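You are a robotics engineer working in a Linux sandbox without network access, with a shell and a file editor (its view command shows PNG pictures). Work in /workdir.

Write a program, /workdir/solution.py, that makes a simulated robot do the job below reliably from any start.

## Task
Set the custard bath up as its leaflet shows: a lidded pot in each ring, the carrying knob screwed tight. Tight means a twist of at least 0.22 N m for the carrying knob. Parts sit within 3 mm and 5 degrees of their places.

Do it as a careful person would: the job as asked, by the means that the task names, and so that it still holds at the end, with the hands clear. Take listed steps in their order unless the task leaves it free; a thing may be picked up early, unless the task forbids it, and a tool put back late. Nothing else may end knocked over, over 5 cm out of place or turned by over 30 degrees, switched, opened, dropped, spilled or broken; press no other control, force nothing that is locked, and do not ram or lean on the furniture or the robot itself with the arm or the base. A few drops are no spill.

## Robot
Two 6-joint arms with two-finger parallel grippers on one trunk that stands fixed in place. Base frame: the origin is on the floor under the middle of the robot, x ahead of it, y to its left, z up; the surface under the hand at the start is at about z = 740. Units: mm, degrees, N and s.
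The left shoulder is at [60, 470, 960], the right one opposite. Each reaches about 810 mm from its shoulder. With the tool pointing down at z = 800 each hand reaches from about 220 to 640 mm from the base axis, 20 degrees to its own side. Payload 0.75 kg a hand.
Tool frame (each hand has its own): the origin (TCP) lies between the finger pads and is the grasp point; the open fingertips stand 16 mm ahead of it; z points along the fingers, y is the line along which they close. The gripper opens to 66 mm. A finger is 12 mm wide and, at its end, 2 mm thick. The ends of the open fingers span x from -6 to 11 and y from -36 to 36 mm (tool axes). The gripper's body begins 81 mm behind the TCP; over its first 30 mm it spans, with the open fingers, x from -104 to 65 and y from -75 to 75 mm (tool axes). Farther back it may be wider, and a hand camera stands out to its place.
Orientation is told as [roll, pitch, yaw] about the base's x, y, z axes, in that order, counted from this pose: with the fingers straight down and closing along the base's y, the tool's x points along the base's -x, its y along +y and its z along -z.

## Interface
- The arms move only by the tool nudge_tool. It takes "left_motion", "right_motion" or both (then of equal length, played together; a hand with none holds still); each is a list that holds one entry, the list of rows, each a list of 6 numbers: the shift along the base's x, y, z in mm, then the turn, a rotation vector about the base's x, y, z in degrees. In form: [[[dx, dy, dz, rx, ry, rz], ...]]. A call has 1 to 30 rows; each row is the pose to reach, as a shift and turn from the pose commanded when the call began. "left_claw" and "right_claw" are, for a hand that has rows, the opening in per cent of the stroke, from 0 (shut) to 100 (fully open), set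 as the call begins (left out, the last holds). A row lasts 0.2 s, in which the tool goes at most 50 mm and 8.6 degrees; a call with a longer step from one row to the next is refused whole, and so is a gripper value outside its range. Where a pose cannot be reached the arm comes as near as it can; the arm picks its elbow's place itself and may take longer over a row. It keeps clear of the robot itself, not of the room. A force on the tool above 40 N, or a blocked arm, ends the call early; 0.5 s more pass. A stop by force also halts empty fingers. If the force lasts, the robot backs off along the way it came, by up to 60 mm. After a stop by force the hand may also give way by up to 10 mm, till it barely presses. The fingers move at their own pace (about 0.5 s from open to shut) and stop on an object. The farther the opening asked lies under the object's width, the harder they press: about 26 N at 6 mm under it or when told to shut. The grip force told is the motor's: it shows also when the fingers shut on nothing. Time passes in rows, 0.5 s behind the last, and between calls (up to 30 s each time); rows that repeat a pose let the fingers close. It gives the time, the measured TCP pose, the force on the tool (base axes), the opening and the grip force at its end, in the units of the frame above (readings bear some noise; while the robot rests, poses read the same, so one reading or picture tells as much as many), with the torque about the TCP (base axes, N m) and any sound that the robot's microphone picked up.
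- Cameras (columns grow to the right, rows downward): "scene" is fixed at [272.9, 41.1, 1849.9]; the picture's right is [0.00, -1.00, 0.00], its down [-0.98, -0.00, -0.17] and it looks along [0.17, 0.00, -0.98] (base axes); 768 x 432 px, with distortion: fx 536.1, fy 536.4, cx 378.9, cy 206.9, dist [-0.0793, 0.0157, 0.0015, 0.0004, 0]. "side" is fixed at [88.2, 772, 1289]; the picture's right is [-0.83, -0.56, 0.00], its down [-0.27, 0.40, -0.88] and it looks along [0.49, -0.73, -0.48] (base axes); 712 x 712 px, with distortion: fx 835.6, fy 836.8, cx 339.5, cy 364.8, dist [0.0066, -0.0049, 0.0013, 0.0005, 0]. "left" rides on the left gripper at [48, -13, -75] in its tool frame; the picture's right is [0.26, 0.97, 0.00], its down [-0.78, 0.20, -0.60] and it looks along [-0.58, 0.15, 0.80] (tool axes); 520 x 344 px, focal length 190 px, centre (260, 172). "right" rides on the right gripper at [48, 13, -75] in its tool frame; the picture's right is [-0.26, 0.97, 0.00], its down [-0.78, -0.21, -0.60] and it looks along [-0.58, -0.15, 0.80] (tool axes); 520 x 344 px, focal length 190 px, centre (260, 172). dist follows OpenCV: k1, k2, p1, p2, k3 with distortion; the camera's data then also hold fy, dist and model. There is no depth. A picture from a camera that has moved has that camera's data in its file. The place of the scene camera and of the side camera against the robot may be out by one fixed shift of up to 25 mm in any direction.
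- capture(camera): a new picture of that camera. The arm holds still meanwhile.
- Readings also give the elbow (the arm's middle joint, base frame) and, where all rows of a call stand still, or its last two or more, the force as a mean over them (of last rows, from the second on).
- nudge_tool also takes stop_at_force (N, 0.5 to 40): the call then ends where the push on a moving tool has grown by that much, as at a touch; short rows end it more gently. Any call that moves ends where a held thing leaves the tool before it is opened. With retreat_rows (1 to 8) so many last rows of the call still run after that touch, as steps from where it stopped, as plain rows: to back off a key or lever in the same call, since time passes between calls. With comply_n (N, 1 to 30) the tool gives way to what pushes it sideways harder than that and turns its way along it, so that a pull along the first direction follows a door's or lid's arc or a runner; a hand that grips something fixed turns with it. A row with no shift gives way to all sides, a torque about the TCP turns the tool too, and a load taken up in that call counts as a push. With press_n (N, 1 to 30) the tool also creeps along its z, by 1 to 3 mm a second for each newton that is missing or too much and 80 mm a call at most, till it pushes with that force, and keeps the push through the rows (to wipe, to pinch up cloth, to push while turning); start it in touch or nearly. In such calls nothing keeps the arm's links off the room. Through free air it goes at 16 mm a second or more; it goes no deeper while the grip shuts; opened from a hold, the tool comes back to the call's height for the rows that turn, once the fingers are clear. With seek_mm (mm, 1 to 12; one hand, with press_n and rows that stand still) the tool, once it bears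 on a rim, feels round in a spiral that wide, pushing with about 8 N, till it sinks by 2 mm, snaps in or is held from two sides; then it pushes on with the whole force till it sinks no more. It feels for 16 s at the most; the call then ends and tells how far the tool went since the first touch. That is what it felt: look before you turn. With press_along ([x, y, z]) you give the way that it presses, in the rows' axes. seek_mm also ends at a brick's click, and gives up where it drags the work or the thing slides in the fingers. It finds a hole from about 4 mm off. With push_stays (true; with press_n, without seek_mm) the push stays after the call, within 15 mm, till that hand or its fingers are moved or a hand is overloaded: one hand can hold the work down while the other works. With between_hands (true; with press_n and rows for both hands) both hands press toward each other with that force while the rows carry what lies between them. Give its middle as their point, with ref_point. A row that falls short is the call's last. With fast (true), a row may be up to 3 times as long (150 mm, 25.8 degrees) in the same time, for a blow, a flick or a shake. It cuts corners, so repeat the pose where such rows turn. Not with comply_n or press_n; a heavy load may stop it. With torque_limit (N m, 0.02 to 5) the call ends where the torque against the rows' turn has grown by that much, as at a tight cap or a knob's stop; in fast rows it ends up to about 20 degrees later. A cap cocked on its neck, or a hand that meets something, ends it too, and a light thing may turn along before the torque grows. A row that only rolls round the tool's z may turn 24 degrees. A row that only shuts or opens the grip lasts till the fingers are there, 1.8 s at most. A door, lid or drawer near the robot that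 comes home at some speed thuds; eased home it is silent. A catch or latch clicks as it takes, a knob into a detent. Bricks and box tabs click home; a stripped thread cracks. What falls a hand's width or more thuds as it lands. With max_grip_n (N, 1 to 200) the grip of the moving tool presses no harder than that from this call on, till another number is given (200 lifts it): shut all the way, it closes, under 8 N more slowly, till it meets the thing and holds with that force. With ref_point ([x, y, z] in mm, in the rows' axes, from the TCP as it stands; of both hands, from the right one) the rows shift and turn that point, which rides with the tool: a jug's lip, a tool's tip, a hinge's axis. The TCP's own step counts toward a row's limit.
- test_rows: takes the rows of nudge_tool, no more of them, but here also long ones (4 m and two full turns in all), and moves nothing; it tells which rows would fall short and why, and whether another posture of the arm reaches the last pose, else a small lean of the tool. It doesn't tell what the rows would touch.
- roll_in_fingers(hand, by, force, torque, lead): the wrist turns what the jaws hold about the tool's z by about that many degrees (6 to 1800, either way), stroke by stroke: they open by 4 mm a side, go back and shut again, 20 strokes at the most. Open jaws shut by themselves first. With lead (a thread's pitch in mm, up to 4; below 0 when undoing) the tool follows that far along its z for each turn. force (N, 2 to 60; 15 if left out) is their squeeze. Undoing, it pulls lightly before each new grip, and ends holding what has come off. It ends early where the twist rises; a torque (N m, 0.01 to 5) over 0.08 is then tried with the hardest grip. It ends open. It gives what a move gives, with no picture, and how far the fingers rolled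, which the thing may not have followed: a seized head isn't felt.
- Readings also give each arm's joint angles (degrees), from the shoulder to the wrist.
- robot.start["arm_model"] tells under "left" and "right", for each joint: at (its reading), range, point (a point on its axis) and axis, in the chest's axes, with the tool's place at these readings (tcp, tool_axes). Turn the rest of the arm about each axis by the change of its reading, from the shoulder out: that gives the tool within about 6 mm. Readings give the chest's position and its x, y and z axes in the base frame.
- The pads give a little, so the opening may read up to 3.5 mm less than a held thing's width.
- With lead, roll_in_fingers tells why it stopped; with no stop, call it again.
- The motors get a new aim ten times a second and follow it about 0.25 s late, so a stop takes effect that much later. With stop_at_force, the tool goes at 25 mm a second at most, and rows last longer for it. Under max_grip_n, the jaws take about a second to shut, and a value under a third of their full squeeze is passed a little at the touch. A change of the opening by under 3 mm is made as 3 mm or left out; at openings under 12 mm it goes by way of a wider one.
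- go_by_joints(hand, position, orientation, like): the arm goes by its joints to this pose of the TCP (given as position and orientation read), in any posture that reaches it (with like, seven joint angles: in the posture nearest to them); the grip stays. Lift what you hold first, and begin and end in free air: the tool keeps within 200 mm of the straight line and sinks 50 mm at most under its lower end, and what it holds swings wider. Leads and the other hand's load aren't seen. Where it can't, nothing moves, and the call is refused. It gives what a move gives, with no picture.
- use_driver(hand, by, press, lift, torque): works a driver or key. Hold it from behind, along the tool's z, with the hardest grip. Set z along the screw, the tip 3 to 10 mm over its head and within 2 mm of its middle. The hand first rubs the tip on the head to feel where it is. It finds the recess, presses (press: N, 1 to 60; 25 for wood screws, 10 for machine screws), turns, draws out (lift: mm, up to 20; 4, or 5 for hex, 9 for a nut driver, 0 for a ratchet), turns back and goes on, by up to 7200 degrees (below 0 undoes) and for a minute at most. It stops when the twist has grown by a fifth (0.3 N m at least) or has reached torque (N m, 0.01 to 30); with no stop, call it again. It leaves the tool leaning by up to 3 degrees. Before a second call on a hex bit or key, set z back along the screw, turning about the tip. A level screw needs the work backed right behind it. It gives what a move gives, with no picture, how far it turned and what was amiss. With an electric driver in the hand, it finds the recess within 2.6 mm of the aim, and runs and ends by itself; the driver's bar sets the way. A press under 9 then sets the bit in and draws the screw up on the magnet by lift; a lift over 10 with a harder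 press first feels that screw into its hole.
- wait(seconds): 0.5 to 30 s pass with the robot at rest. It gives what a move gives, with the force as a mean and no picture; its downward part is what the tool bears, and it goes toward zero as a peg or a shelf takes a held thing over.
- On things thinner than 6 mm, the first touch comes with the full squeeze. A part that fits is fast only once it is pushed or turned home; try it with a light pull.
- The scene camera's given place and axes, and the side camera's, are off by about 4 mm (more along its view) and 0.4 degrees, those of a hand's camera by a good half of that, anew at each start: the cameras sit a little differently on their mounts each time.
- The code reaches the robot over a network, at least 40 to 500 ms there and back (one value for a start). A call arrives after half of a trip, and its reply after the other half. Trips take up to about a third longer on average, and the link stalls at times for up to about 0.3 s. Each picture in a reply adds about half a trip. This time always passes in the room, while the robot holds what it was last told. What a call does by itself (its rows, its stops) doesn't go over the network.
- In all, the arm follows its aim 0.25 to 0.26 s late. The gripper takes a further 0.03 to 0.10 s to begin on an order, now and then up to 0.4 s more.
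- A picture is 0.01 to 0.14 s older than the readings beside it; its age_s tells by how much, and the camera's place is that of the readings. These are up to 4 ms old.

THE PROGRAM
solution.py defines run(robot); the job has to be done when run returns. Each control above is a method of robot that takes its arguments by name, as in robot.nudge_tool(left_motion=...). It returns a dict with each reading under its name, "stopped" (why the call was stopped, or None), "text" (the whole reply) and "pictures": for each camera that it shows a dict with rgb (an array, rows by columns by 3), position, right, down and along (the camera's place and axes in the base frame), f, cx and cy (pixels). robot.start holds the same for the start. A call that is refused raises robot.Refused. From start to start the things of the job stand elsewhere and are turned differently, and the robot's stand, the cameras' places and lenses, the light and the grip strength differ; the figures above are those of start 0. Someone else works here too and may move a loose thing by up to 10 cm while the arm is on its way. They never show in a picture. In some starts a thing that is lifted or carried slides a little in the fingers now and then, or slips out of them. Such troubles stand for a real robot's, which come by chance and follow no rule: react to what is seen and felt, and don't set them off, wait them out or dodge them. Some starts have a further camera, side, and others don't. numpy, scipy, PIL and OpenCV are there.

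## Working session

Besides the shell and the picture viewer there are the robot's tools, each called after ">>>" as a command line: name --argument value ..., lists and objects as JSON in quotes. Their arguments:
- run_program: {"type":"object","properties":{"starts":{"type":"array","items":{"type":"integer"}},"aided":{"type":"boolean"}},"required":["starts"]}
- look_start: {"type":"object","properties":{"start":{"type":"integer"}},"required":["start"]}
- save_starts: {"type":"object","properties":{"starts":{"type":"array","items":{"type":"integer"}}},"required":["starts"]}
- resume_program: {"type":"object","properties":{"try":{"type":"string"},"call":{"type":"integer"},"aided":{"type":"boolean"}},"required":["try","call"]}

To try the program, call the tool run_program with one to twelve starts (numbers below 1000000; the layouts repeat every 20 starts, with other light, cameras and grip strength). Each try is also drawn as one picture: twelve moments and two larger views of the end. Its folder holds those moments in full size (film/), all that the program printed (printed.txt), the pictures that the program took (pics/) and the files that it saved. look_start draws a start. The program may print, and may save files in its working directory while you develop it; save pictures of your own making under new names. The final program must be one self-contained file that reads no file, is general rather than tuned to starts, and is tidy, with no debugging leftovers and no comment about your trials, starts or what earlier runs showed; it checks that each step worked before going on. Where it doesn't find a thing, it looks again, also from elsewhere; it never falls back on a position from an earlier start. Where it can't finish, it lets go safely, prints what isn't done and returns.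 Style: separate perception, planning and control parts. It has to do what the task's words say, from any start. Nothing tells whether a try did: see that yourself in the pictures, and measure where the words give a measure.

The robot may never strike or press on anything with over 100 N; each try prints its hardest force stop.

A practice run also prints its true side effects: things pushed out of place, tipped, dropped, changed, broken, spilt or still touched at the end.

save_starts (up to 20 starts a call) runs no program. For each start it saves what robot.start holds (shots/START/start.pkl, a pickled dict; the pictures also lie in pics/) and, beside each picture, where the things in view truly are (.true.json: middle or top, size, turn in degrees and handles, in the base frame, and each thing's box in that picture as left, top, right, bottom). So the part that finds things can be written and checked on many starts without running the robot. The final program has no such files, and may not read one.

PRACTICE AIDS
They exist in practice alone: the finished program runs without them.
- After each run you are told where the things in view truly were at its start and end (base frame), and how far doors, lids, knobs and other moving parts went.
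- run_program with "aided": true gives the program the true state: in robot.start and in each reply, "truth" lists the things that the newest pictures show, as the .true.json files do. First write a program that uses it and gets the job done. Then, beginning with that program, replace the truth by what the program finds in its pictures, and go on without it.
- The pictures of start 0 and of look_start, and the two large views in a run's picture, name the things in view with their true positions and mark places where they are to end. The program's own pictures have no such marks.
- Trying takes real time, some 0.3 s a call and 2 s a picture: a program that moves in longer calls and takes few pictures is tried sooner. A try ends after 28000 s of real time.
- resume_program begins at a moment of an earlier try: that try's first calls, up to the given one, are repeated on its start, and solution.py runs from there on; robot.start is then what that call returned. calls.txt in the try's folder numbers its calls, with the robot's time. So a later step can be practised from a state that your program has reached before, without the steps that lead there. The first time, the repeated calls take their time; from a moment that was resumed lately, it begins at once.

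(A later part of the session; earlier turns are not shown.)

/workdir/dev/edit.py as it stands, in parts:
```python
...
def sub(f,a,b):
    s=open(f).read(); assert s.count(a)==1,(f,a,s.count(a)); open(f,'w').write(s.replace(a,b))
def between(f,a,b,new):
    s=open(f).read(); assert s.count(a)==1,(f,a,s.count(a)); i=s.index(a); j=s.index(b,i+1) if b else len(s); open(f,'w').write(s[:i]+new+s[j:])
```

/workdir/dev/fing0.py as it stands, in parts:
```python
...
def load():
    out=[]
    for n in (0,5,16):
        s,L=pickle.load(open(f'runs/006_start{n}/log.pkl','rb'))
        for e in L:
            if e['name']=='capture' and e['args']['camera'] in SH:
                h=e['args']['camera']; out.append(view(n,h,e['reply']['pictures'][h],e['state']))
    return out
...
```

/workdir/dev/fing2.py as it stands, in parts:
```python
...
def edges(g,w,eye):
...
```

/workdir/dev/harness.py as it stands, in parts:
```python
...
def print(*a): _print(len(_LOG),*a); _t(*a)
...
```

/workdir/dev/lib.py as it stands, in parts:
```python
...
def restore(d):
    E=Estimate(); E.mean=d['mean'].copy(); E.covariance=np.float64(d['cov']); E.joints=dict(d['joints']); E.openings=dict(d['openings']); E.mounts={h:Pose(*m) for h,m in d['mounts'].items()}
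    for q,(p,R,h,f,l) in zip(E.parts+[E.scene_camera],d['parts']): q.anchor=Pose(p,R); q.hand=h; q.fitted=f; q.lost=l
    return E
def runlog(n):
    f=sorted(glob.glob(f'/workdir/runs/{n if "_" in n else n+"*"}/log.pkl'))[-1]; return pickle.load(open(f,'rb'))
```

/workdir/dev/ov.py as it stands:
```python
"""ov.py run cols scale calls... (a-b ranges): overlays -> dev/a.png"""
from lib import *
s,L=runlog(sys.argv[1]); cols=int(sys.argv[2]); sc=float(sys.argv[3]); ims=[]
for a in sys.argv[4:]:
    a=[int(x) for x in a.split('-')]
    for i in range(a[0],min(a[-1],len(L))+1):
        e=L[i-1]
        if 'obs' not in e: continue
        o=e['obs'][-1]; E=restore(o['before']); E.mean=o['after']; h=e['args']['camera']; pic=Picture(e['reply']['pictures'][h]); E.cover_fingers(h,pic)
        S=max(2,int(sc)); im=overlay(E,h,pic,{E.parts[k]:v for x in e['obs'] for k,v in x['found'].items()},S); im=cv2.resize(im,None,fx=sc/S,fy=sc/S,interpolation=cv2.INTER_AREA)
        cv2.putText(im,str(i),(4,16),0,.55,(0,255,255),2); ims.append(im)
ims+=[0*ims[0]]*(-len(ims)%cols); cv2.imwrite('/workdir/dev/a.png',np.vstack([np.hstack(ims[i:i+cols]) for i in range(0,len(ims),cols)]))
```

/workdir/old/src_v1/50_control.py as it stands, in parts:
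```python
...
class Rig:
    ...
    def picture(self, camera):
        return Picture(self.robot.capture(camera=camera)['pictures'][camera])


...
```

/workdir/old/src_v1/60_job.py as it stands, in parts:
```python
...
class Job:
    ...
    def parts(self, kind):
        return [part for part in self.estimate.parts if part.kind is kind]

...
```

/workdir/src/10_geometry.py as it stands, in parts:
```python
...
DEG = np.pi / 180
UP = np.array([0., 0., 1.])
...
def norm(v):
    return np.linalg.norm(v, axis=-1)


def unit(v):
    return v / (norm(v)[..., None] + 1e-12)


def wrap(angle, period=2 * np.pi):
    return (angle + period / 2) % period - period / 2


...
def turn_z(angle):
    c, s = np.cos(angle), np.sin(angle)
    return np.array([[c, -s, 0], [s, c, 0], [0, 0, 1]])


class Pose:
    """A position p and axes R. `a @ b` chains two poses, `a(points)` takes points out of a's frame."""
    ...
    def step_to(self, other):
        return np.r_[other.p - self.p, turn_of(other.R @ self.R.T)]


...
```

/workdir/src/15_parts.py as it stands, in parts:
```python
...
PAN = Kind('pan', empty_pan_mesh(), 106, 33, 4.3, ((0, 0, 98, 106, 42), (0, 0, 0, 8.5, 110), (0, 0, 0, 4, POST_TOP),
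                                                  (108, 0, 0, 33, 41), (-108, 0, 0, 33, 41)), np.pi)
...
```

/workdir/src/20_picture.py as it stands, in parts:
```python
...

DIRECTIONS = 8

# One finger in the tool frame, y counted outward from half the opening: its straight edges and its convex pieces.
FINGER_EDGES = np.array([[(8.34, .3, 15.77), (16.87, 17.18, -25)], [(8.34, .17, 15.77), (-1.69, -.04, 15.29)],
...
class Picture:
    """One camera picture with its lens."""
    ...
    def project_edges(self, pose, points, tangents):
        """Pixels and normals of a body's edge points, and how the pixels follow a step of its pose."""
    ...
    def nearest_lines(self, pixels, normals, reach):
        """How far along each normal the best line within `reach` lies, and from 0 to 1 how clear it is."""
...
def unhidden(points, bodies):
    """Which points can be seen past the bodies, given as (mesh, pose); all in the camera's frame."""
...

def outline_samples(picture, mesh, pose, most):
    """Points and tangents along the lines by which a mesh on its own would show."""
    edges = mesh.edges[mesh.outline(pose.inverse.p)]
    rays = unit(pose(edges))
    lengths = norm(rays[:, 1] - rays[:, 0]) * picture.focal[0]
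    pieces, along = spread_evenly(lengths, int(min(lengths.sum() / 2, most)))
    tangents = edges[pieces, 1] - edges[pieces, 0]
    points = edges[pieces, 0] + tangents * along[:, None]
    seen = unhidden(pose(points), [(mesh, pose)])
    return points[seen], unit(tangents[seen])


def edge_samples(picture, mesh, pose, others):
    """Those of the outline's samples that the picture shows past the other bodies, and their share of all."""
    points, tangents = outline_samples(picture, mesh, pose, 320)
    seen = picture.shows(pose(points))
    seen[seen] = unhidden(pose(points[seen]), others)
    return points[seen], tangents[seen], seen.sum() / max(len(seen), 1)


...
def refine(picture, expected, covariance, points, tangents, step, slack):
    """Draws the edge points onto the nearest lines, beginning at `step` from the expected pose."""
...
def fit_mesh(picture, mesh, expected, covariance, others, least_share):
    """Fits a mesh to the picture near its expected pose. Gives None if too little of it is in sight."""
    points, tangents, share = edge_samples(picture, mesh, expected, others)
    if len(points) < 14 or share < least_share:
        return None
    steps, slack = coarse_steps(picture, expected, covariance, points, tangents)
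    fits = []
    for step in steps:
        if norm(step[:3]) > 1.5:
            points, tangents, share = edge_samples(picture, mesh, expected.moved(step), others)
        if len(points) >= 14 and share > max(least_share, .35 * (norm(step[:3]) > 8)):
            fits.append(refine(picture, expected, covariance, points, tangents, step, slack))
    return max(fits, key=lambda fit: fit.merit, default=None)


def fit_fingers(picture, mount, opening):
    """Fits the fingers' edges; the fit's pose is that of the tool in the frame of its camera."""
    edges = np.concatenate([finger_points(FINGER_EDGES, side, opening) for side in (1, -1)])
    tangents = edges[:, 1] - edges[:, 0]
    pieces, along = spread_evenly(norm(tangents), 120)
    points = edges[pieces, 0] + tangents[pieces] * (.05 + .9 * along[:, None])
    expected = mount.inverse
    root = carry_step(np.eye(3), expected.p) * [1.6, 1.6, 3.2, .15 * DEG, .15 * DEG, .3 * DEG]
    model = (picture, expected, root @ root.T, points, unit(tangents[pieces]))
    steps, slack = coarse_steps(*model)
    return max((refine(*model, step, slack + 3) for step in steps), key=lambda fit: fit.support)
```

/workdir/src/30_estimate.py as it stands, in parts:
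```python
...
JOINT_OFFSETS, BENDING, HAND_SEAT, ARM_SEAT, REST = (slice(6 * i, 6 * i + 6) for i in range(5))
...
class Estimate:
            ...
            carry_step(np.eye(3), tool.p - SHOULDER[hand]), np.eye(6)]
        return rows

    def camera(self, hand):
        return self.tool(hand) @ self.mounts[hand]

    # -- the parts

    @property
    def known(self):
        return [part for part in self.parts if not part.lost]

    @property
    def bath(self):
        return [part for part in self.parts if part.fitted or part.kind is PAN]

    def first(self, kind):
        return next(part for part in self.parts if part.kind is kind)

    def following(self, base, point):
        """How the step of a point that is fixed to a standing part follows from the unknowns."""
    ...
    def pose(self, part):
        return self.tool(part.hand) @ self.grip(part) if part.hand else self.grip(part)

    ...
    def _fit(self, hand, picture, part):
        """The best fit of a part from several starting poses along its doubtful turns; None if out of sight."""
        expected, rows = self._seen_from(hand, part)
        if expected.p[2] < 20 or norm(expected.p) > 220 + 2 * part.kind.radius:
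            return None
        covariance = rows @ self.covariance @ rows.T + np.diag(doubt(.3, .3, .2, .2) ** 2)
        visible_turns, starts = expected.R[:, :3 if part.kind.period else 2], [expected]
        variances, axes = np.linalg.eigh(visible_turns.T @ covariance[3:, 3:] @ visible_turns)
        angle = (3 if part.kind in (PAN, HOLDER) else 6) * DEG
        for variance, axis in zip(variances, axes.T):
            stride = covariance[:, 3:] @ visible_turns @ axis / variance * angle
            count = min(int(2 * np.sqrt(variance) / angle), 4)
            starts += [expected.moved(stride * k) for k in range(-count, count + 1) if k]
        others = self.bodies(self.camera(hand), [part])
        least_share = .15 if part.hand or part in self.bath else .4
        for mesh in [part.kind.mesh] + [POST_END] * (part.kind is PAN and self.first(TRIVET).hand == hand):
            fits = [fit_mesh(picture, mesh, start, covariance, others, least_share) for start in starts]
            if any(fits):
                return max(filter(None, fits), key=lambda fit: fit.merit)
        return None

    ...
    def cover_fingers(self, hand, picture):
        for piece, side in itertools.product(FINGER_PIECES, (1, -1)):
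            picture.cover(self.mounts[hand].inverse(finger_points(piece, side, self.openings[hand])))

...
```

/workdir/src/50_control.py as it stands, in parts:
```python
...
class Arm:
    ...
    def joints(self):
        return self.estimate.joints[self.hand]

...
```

View /workdir/dev/a.png

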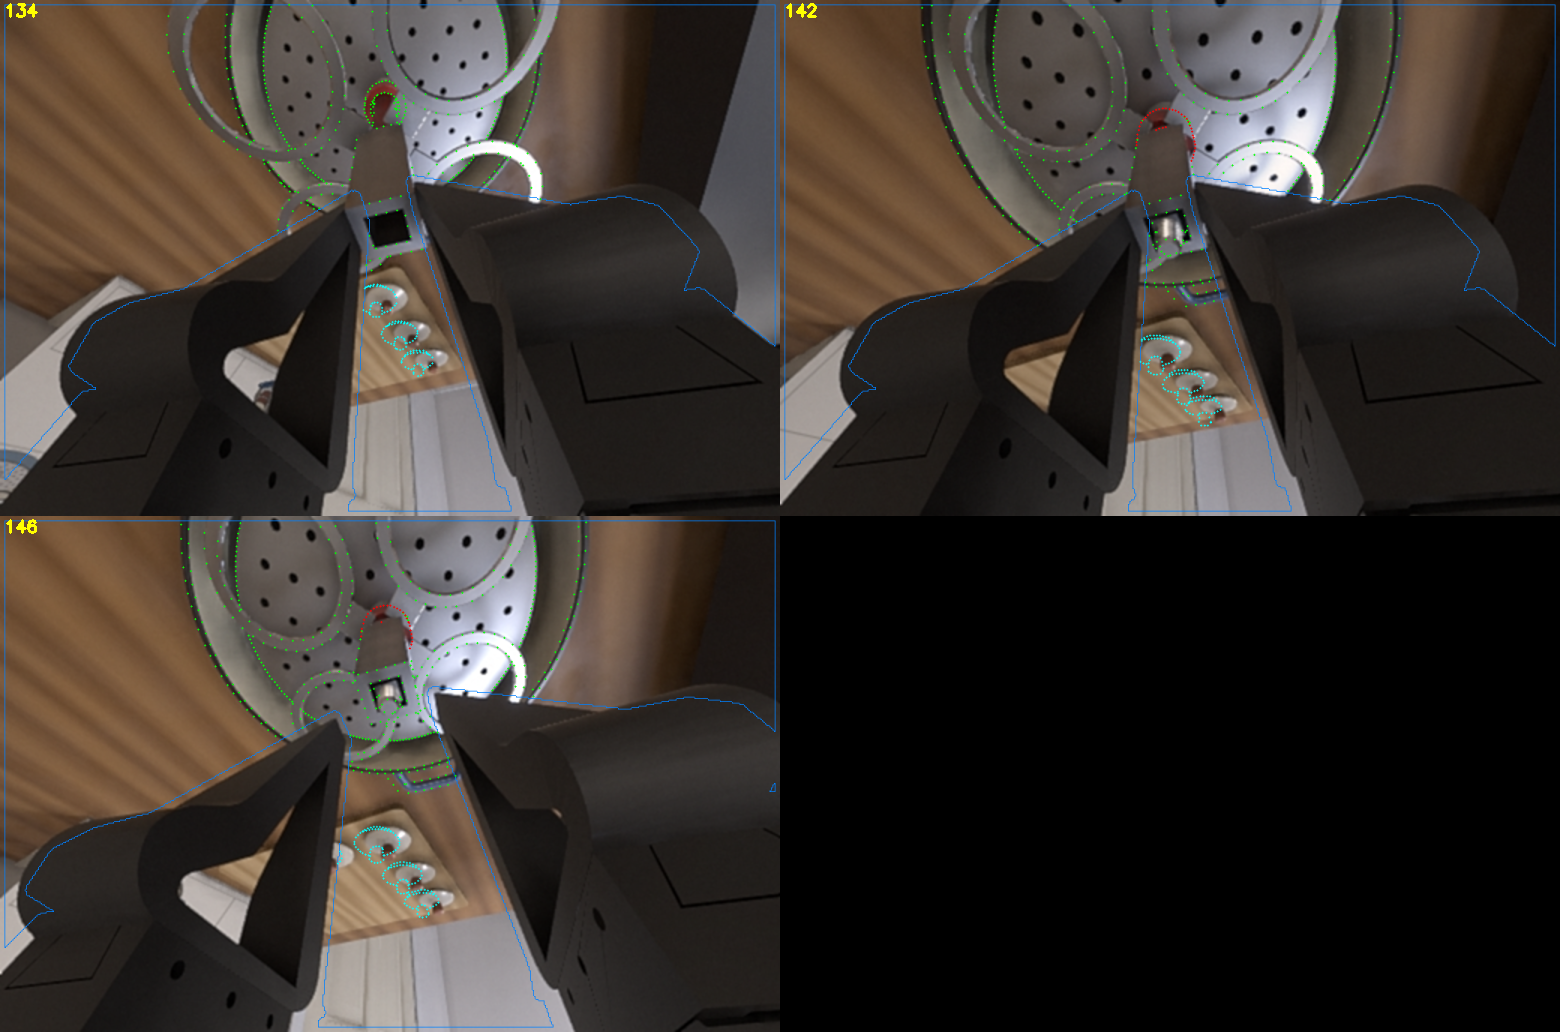

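```bash
cd /workdir/dev && python - <<'EOF'
from lib import *
s,L=runlog('018_start11')
for i,e in enumerate(L[:420]):
    if 'obs' in e and e['args']['camera']=='right' and (i<200 or i%3==0):
        o=e['obs'][-1]; E=restore(o['before']); E.mean=o['after']; m=E.mean[E.arm_slots['right']]; sd=np.sqrt(E.covariance.diagonal()[E.arm_slots['right']]); F={k:v for x in e['obs'] for k,v in x['found'].items()}
        print(i+1,'q5 %.0f'%(E.joints['right'][5]/DEG),(m[:6]/DEG).round(1),'seat',(m[15:18]/DEG).round(1),'sd5 %.1f'%(sd[5]/DEG),'pan yaw %.1f'%(E.pose(E.parts[0]).yaw/DEG),[k for k in F if F[k]],[k for k in F if not F[k]])
print([t['yaw'] for t in s['truth'] if 'pan' in t['name']])
EOF
python ov.py 018_start11 2 1.2 5-21
```

```text
18 q5 143 [ 0.2 -0.1  0.1 -0.2  0.6 -3.3] seat [ 0.2  0.5 -0.8] sd5 2.0 pan yaw 91.8 [0] []
21 q5 67 [ 0.4 -0.1  0.1  0.3 -0.4 -2.8] seat [-0.2 -0.6 -0.7] sd5 1.3 pan yaw 91.1 [0] []
27 q5 -38 [ 0.7 -0.1  0.1 -0.4 -0.  -2. ] seat [-0.5  0.  -0.5] sd5 1.2 pan yaw 90.4 [0] []
29 q5 -39 [ 0.7 -0.1  0.2 -0.6 -0.  -1.8] seat [-0.6  0.2 -0.5] sd5 1.1 pan yaw 90.4 [0] []
31 q5 -40 [ 0.7 -0.1  0.3 -0.7 -0.2 -1.7] seat [-0.6  0.3 -0.4] sd5 1.1 pan yaw 90.5 [0] []
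35 q5 -40 [ 0.7 -0.1  0.3 -0.8 -0.3 -1.7] seat [-0.6  0.3 -0.4] sd5 1.1 pan yaw 89.2 [0] []
37 q5 -34 [ 0.7 -0.2  0.3 -0.8 -0.4 -1.7] seat [-0.6  0.3 -0.4] sd5 1.1 pan yaw 85.2 [0] []
39 q5 -29 [ 0.8 -0.2  0.3 -0.8 -0.4 -1.7] seat [-0.6  0.3 -0.4] sd5 1.1 pan yaw 83.4 [0] []
41 q5 -28 [ 0.8 -0.2  0.3 -0.8 -0.4 -1.7] seat [-0.6  0.3 -0.4] sd5 1.1 pan yaw 82.5 [0] []
45 q5 -27 [ 0.8 -0.2  0.3 -0.9 -0.4 -1.6] seat [-0.6  0.3 -0.4] sd5 1.1 pan yaw 83.1 [0] []
121 q5 11 [ 0.8 -0.3  0.4 -1.  -0.4 -2.2] seat [-0.5  0.2 -0.5] sd5 1.0 pan yaw 82.1 [12] []
123 q5 8 [ 0.9 -0.3  0.4 -1.1 -0.5 -2. ] seat [-0.5  0.1 -0.5] sd5 1.0 pan yaw 82.1 [12, 11] []
125 q5 8 [ 0.9 -0.3  0.4 -1.1 -0.5 -1.9] seat [-0.5  0.1 -0.5] sd5 1.0 pan yaw 82.1 [12, 11] []
129 q5 8 [ 0.9 -0.3  0.4 -1.1 -0.5 -1.9] seat [-0.5  0.1 -0.5] sd5 1.0 pan yaw 82.1 [12, 11] []
132 q5 -23 [ 0.9 -0.2  0.5 -1.1 -0.7 -2. ] seat [-0.4  0.1 -0.4] sd5 1.0 pan yaw 82.0 [12, 0, 1, 6] []
134 q5 -23 [ 0.9 -0.2  0.5 -1.1 -0.7 -1.9] seat [-0.4  0.1 -0.4] sd5 1.0 pan yaw 82.0 [12, 0, 1, 6] []
142 q5 -23 [ 0.9 -0.2  0.5 -1.1 -0.7 -1.8] seat [-0.4  0.1 -0.4] sd5 1.0 pan yaw 82.1 [12, 0, 1] [6]
146 q5 -23 [ 0.9 -0.2  0.5 -1.1 -0.7 -1.8] seat [-0.4  0.1 -0.4] sd5 1.0 pan yaw 82.3 [12, 0, 1] [6]
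153 q5 -150 [ 1.  -0.2  0.5 -1.  -0.7 -1.5] seat [-0.2  0.2 -0.3] sd5 1.0 pan yaw 81.9 [8, 11] []
155 q5 -150 [ 1.  -0.2  0.5 -1.  -0.7 -1.4] seat [-0.2  0.2 -0.3] sd5 1.0 pan yaw 81.9 [8] [11]
162 q5 -4 [ 1.  -0.2  0.5 -1.  -0.8 -1.4] seat [-0.2  0.2 -0.3] sd5 1.0 pan yaw 81.8 [11] []
164 q5 -4 [ 1.  -0.2  0.5 -1.  -0.8 -1.4] seat [-0.2  0.3 -0.3] sd5 1.0 pan yaw 81.8 [11] []
166 q5 -5 [ 1.  -0.2  0.5 -1.  -0.7 -1.5] seat [-0.2  0.2 -0.3] sd5 1.0 pan yaw 81.9 [11] []
170 q5 -5 [ 1.  -0.2  0.5 -1.  -0.7 -1.5] seat [-0.2  0.2 -0.3] sd5 1.0 pan yaw 81.9 [11] []
176 q5 46 [ 1.  -0.2  0.5 -1.  -0.7 -1.5] seat [-0.2  0.2 -0.3] sd5 1.0 pan yaw 81.9 [11] []
182 q5 -1 [ 1.  -0.2  0.5 -1.  -0.7 -1.4] seat [-0.2  0.2 -0.3] sd5 1.0 pan yaw 81.9 [11] []
184 q5 -1 [ 1.  -0.2  0.5 -1.  -0.7 -1.4] seat [-0.2  0.2 -0.3] sd5 1.0 pan yaw 81.9 [11] []
186 q5 -1 [ 1.  -0.2  0.5 -1.  -0.7 -1.4] seat [-0.2  0.2 -0.3] sd5 1.0 pan yaw 81.8 [11] []
190 q5 -1 [ 1.  -0.2  0.5 -1.  -0.7 -1.4] seat [-0.2  0.2 -0.3] sd5 1.0 pan yaw 81.8 [11] []
194 q5 -150 [ 1.  -0.2  0.5 -1.  -0.8 -1.4] seat [-0.2  0.3 -0.3] sd5 1.0 pan yaw 82.1 [12, 0, 1, 11] [6]
196 q5 -152 [ 1.  -0.2  0.5 -1.  -0.8 -1.4] seat [-0.2  0.3 -0.3] sd5 1.0 pan yaw 82.2 [12, 0, 1, 11] [6]
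198 q5 -152 [ 1.  -0.2  0.5 -1.  -0.8 -1.4] seat [-0.2  0.3 -0.3] sd5 1.0 pan yaw 82.8 [12, 0, 1, 11] [6]
223 q5 -149 [ 1.  -0.2  0.5 -1.  -0.9 -1.4] seat [-0.1  0.3 -0.3] sd5 1.0 pan yaw 83.1 [12, 0, 1, 11] [6]
247 q5 -149 [ 0.9 -0.1  0.5 -1.  -0.9 -1.4] seat [-0.1  0.3 -0.3] sd5 1.0 pan yaw 82.7 [12, 0, 1, 11] [6]
274 q5 2 [ 1.1 -0.2  0.7 -1.1 -1.  -0.8] seat [-0.1  0.3 -0.1] sd5 0.9 pan yaw 82.2 [10, 9, 8, 7] [12]
292 q5 -151 [ 1.1 -0.4  0.5 -1.1 -1.  -0.7] seat [-0.1  0.3 -0.1] sd5 0.9 pan yaw 82.3 [12, 0, 1, 11, 10, 6] []
307 q5 -4 [ 1.1 -0.4  0.5 -1.1 -1.  -0.7] seat [-0.1  0.2 -0.1] sd5 0.9 pan yaw 82.3 [8] []
322 q5 99 [ 1.2 -0.3  0.5 -1.2 -0.9 -0.6] seat [-0.1  0.2 -0.1] sd5 0.9 pan yaw 82.4 [12, 0, 1, 8, 11, 10] []
337 q5 -21 [ 1.2 -0.3  0.4 -1.2 -0.8 -0.6] seat [-0.1  0.2 -0.1] sd5 0.9 pan yaw 82.4 [9, 7] []
346 q5 -60 [ 1.2 -0.2  0.4 -1.2 -0.9 -0.6] seat [-0.1  0.2 -0.1] sd5 0.9 pan yaw 82.5 [12, 0, 1, 9, 11, 10] []
355 q5 -60 [ 1.2 -0.2  0.4 -1.2 -0.9 -0.6] seat [-0.1  0.2 -0.1] sd5 0.9 pan yaw 82.3 [12, 0, 1, 9, 11, 10, 8, 6] []
361 q5 -0 [ 1.2 -0.2  0.4 -1.2 -0.9 -0.6] seat [-0.1  0.2 -0.1] sd5 0.9 pan yaw 82.3 [7] []
379 q5 24 [ 1.2 -0.2  0.5 -1.2 -0.9 -0.6] seat [-0.1  0.2 -0.1] sd5 0.9 pan yaw 82.7 [12, 0, 1, 7, 11, 8, 9, 10] []
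388 q5 24 [ 1.2 -0.2  0.4 -1.2 -0.9 -0.6] seat [-0.1  0.2 -0.1] sd5 0.9 pan yaw 82.4 [12, 0, 1, 7, 11, 8, 9, 10] [6]
[-92.0]
```

View /workdir/dev/a.png

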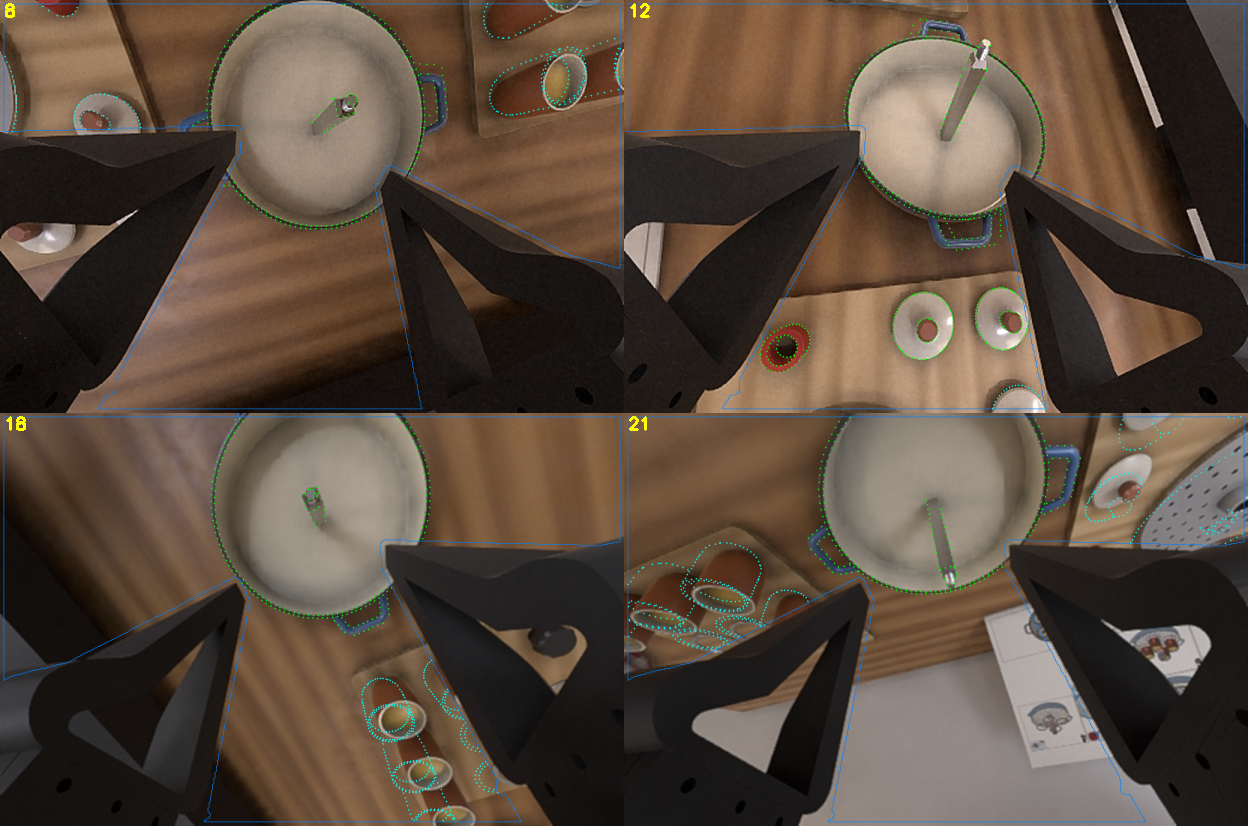

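```bash
cd /workdir/dev && cat > t6.py <<'EOF'
import lib
from lib import *
s,L=runlog(sys.argv[1]); old=fit_mesh
for c in map(int,sys.argv[2:]):
    e=L[c-1]; o=e['obs'][0]; E=restore(o['before']); h=e['args']['camera']; pic=Picture(e['reply']['pictures'][h]); E.cover_fingers(h,pic); cam=E.camera(h)
    def f(p,m,start,*a):
        r=old(p,m,start,*a); print(c,'%.1f -> %.1f sup %.3f surprise %.1f'%((cam@start).yaw/DEG,(cam@r.pose).yaw/DEG,r.support,r.surprise), 'yaw sd %.2f'%(1/np.sqrt(r.pose.R[:,2]@r.weight[3:,3:]@r.pose.R[:,2])/DEG)); return r
    lib.fit_mesh=f; E._fit(h,pic,E.parts[0])
EOF
python t6.py 018_start11 8 12 18
```

```text
8 88.0 -> 88.8 sup 0.744 surprise 1.6 yaw sd 0.19
8 88.5 -> 89.6 sup 0.874 surprise 2.1 yaw sd 0.15
8 87.5 -> 86.0 sup 0.697 surprise 3.5 yaw sd 0.14
8 88.2 -> 89.4 sup 0.689 surprise 2.7 yaw sd 0.19
8 87.8 -> 89.4 sup 0.870 surprise 2.9 yaw sd 0.15
8 79.1 -> 80.2 sup 0.617 surprise 1.0 yaw sd 0.15
8 82.1 -> 84.8 sup 0.808 surprise 2.5 yaw sd 0.11
8 85.0 -> 85.0 sup 0.769 surprise 1.8 yaw sd 0.11
8 91.0 -> 89.6 sup 0.731 surprise 1.5 yaw sd 0.19
8 93.9 -> 95.0 sup 0.640 surprise 1.2 yaw sd 0.31
8 96.9 -> 97.2 sup 0.624 surprise 1.2 yaw sd 0.39
12 91.5 -> 92.3 sup 0.844 surprise 1.4 yaw sd 0.15
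12 92.1 -> 93.1 sup 0.845 surprise 1.0 yaw sd 0.14
12 90.9 -> 90.9 sup 0.784 surprise 2.7 yaw sd 0.14
12 89.4 -> 90.6 sup 0.851 surprise 1.8 yaw sd 0.15
12 93.6 -> 93.2 sup 0.878 surprise 2.0 yaw sd 0.14
18 92.3 -> 91.1 sup 0.776 surprise 1.4 yaw sd 0.35
18 90.4 -> 87.1 sup 0.838 surprise 2.0 yaw sd 0.15
18 94.1 -> 91.4 sup 0.798 surprise 2.1 yaw sd 0.24
18 92.8 -> 89.5 sup 0.816 surprise 2.0 yaw sd 0.23
18 91.7 -> 91.6 sup 0.801 surprise 2.0 yaw sd 0.22
18 94.5 -> 91.1 sup 0.785 surprise 2.1 yaw sd 0.23
18 90.0 -> 87.1 sup 0.842 surprise 1.8 yaw sd 0.14
```

```bash
cd /workdir/dev && cat edit.py && cat > /tmp/e1.py <<'EOF'
import sys; sys.path.insert(0,'/workdir/dev')
from edit import *
sub('20_picture.py','''def fit_fingers(picture''','''def best_turn(picture, mesh, expected, covariance, others, fit):
    """Tries a fitted body at other turns about its own axis, which only a few of its lines tell apart."""
    fits = [fit]
    for angle in np.arange(-3, 4) * 2.5 * DEG:
        start = fit.pose @ Pose(R=turn_z(angle))
        points, tangents, _ = edge_samples(picture, mesh, start, others)
        if len(points) >= FEWEST_POINTS:
            fits.append(refine(picture, expected, covariance, points, tangents, expected.step_to(start), 1))
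    return best_fit(fits)


def fit_fingers(picture''')
sub('20_picture.py','DIRECTIONS = 8\n','DIRECTIONS = 8\nFEWEST_POINTS = 14\n')
sub('20_picture.py','if len(points) < 14 or','if len(points) < FEWEST_POINTS or')
sub('20_picture.py','if len(points) >= 14 and','if len(points) >= FEWEST_POINTS and')
sub('20_picture.py','    return max(fits, key=lambda fit: fit.merit, default=None)\n','    return best_fit(fits)\n')
sub('20_picture.py','''
    @property
    def merit(self):
        return self.support - .005 * self.surprise ** 2
''','''

def best_fit(fits):
    return max(filter(None, fits), key=lambda fit: fit.support - .005 * fit.surprise ** 2, default=None)
''')
sub('30_estimate.py','''            fits = [fit_mesh(picture, mesh, start, covariance, others, least_share) for start in starts]
            if any(fits):
                return max(filter(None, fits), key=lambda fit: fit.merit)
''','''            fit = best_fit(fit_mesh(picture, mesh, start, covariance, others, least_share) for start in starts)
            if fit and mesh is PAN.mesh:
                covariance[3:, 3:] += np.outer(expected.R[:, 2], expected.R[:, 2]) * (1.5 * DEG) ** 2
                fit = best_turn(picture, mesh, expected, covariance, others, fit)
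            if fit:
                return fit
''')
EOF
python /tmp/e1.py && cat > t6.py <<'EOF'
import lib,time
from lib import *
old=best_turn
for f in sorted(glob.glob(f'/workdir/runs/{sys.argv[1]}*/log.pkl')):
  s,L=pickle.load(open(f,'rb')); fin=[e for e in L if 'obs' in e][-1]['obs'][-1]['after']; out=[]; err=[]; t=time.time()
  for c,e in enumerate(L[:int(sys.argv[2])],1):
    if 'obs' not in e or 0 not in e['obs'][0]['found']: continue
    o=e['obs'][0]; E=restore(o['before']); h=e['args']['camera']; pic=Picture(e['reply']['pictures'][h]); E.cover_fingers(h,pic)
    F=restore(o['before']); F.mean=fin.copy(); F.mean[F.arm_slots[h][REST]]=0; cam=F.camera(h); ty=[t['yaw'] for t in e['reply']['truth'] if 'pan' in t['name']]
    if not ty: continue
    def g(*a):
        r=old(*a); y=[wrap((cam@x.pose).yaw/DEG-ty[0],180) for x in (a[-1],r)]; err.append(y+[a[-1].support,r.support])
        if max(map(abs,y))>1.8: out.append('%d:%.1f>%.1f(%.2f>%.2f)'%(c,*err[-1]))
        return r
    lib.best_turn=g; E._fit(h,pic,E.parts[0])
  print(f.split('/')[-2],len(err),np.sqrt(np.mean(np.square(err),0)),round(time.time()-t),*out)
EOF
python t6.py 018 300
```

```text
import os; os.chdir('/workdir/src')
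def sub(f,a,b):
    s=open(f).read(); assert s.count(a)==1,(f,a,s.count(a)); open(f,'w').write(s.replace(a,b))
def between(f,a,b,new):
    s=open(f).read(); assert s.count(a)==1,(f,a,s.count(a)); i=s.index(a); j=s.index(b,i+1) if b else len(s); open(f,'w').write(s[:i]+new+s[j:])
018_start10 42 [1.66 1.36 0.84 0.85] 4 8:3.9>3.9(0.94>0.94) 12:4.1>-1.1(0.87>0.92) 18:2.0>1.7(0.83>0.84) 22:1.8>0.1(0.91>0.94) 29:1.9>1.9(0.95>0.95) 79:1.1>4.3(0.79>0.83) 269:-6.3>0.9(0.85>0.85) 278:1.5>3.1(0.63>0.81)
018_start11 37 [1.56 1.5  0.84 0.86] 4 8:3.8>-0.4(0.87>0.90) 12:4.6>-0.4(0.88>0.90) 31:1.4>2.2(0.85>0.86) 45:-0.2>-2.0(0.78>0.81) 79:-0.8>-2.7(0.88>0.90) 132:-2.6>-2.6(0.83>0.83) 134:-2.7>-2.7(0.85>0.85) 142:-2.5>-2.5(0.82>0.82) 146:-2.3>-3.5(0.85>0.86) 194:-1.9>0.1(0.65>0.74) 267:0.8>-2.4(0.87>0.91) 285:0.0>1.8(0.82>0.86)
018_start13 37 [1.28 1.38 0.82 0.84] 3 29:-2.8>-2.8(0.91>0.91) 31:-2.6>-1.4(0.82>0.84) 33:-2.6>-0.6(0.75>0.82) 37:-2.1>-2.9(0.85>0.86) 39:-0.3>-2.0(0.83>0.84) 43:2.0>2.2(0.83>0.86) 45:2.3>2.3(0.86>0.86) 86:-0.7>-2.0(0.88>0.94) 232:-3.4>1.9(0.74>0.77) 248:-0.6>-2.6(0.72>0.77) 257:-1.9>-1.9(0.72>0.72) 297:-0.1>2.7(0.69>0.75)
018_start15 41 [0.6  0.81 0.9  0.91] 4 26:-2.0>-1.8(0.96>0.97) 75:-1.1>-1.8(0.86>0.93) 150:0.2>2.6(0.91>0.94)
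018_start16 43 [1.21 1.33 0.91 0.92] 4 18:2.4>-0.6(0.84>0.93) 22:1.8>-0.5(0.92>0.98) 268:-4.9>-1.2(0.95>0.96) 275:-1.2>-2.9(0.90>0.96) 277:-1.2>-3.6(0.93>1.00) 284:-1.0>-3.2(0.86>0.89)
018_start17 42 [1.84 1.84 0.88 0.89] 4 114:0.5>2.0(0.84>0.88) 211:-2.0>-0.2(0.83>0.88) 268:-11.5>-11.5(0.91>0.91)
018_start18 41 [0.9  0.76 0.89 0.9 ] 4 29:-1.9>-1.9(0.95>0.95) 41:-1.9>0.3(0.98>0.98) 43:-2.8>-2.8(0.97>0.97) 266:2.6>2.6(0.91>0.91)
018_start19 42 [0.95 0.97 0.91 0.91] 4 29:2.1>1.5(0.91>0.93) 37:0.6>2.4(0.94>0.94) 41:-0.3>-2.3(0.88>0.92) 265:4.2>4.2(0.93>0.93)
```

```bash
cd /workdir/dev && cat > /tmp/e2.py <<'EOF'
import sys; sys.path.insert(0,'/workdir/dev')
from edit import *
between('20_picture.py','def best_turn(','def fit_fingers(','''def best_turn(picture, mesh, expected, covariance, others, fit):
    """Fits a nearly round body anew, at the turn about its own axis that the few lines across its round speak for."""
    points, tangents, _ = edge_samples(picture, mesh, fit.pose, others, 1200)
    across = abs((tangents * unit(points * (1, 1, 0))).sum(1)) > .7
    axis = expected.R[:, 2]
    covariance = covariance + np.pad(np.outer(axis, axis), (3, 0)) * (2 * DEG) ** 2

    def score(pose):
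        offsets, clearness = picture.nearest_lines(*picture.project_edges(pose, points[across], tangents[across])[:2], 3)
        surprise = expected.step_to(pose)[3:] @ axis / np.sqrt(axis @ covariance[3:, 3:] @ axis)
        return np.mean(clearness * np.exp(-offsets ** 2 / 2)) - .02 * surprise ** 2

    if across.sum() < FEWEST_POINTS:
        return fit
    start = max((fit.pose @ Pose(R=turn_z(angle)) for angle in np.arange(-16, 16, .5) * DEG), key=score)
    points, tangents, _ = edge_samples(picture, mesh, start, others)
    return refine(picture, expected, covariance, points, tangents, expected.step_to(start), 1)


''')
sub('20_picture.py','''    points = edges[pieces, 0] + tangents * along[:, None]
    seen = unhidden(pose(points), [(mesh, pose)])
    return points[seen], unit(tangents[seen])
''','''    points = edges[pieces, 0] + tangents * along[:, None]
    # The corners of a mesh's circles aren't real, and must not seem to tell how it is turned.
    circling = unit(np.cross(UP, points))
    tangents = np.where(norm(np.cross(unit(tangents), circling))[:, None] < .1, circling, unit(tangents))
    seen = unhidden(pose(points), [(mesh, pose)])
    return points[seen], tangents[seen]
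''')
sub('20_picture.py','def edge_samples(picture, mesh, pose, others):','def edge_samples(picture, mesh, pose, others, most=320):')
sub('20_picture.py','outline_samples(picture, mesh, pose, 320)','outline_samples(picture, mesh, pose, most)')
sub('30_estimate.py','''            if fit and mesh is PAN.mesh:
                covariance[3:, 3:] += np.outer(expected.R[:, 2], expected.R[:, 2]) * (1.5 * DEG) ** 2
                fit = best_turn(picture, mesh, expected, covariance, others, fit)
            if fit:
                return fit
''','''            if fit:
                return best_turn(picture, mesh, expected, covariance, others, fit) if mesh is PAN.mesh else fit
''')
EOF
python /tmp/e2.py && sed -i 's/        r=old(\*a); y=/        r=old(*a)\n        if r is a[-1]: return r\n        y=/' t6.py && python t6.py 018 300
```

```text
018_start10 27 [1.41 0.69 0.82 0.83] 4 8:3.9>-0.7(0.94>0.90) 12:4.2>-1.1(0.87>0.93) 18:2.5>-0.1(0.83>0.85)
018_start11 24 [1.59 1.02 0.83 0.86] 3 8:3.8>-0.5(0.90>0.89) 12:4.7>-0.4(0.88>0.90) 146:-2.3>1.2(0.85>0.88) 194:-1.9>0.1(0.65>0.74)
018_start13 19 [0.92 0.66 0.81 0.81] 3 232:1.8>-1.1(0.74>0.74) 257:2.6>-0.4(0.74>0.74)
018_start15 29 [0.41 0.43 0.89 0.89] 3
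018_start16 28 [1.02 0.88 0.91 0.92] 4 18:2.4>-0.7(0.84>0.92)
018_start17 28 [0.51 0.37 0.87 0.87] 3 211:-2.0>-0.2(0.83>0.89)
018_start18 29 [0.4  0.39 0.88 0.87] 4
018_start19 28 [0.27 0.3  0.91 0.91] 4
```

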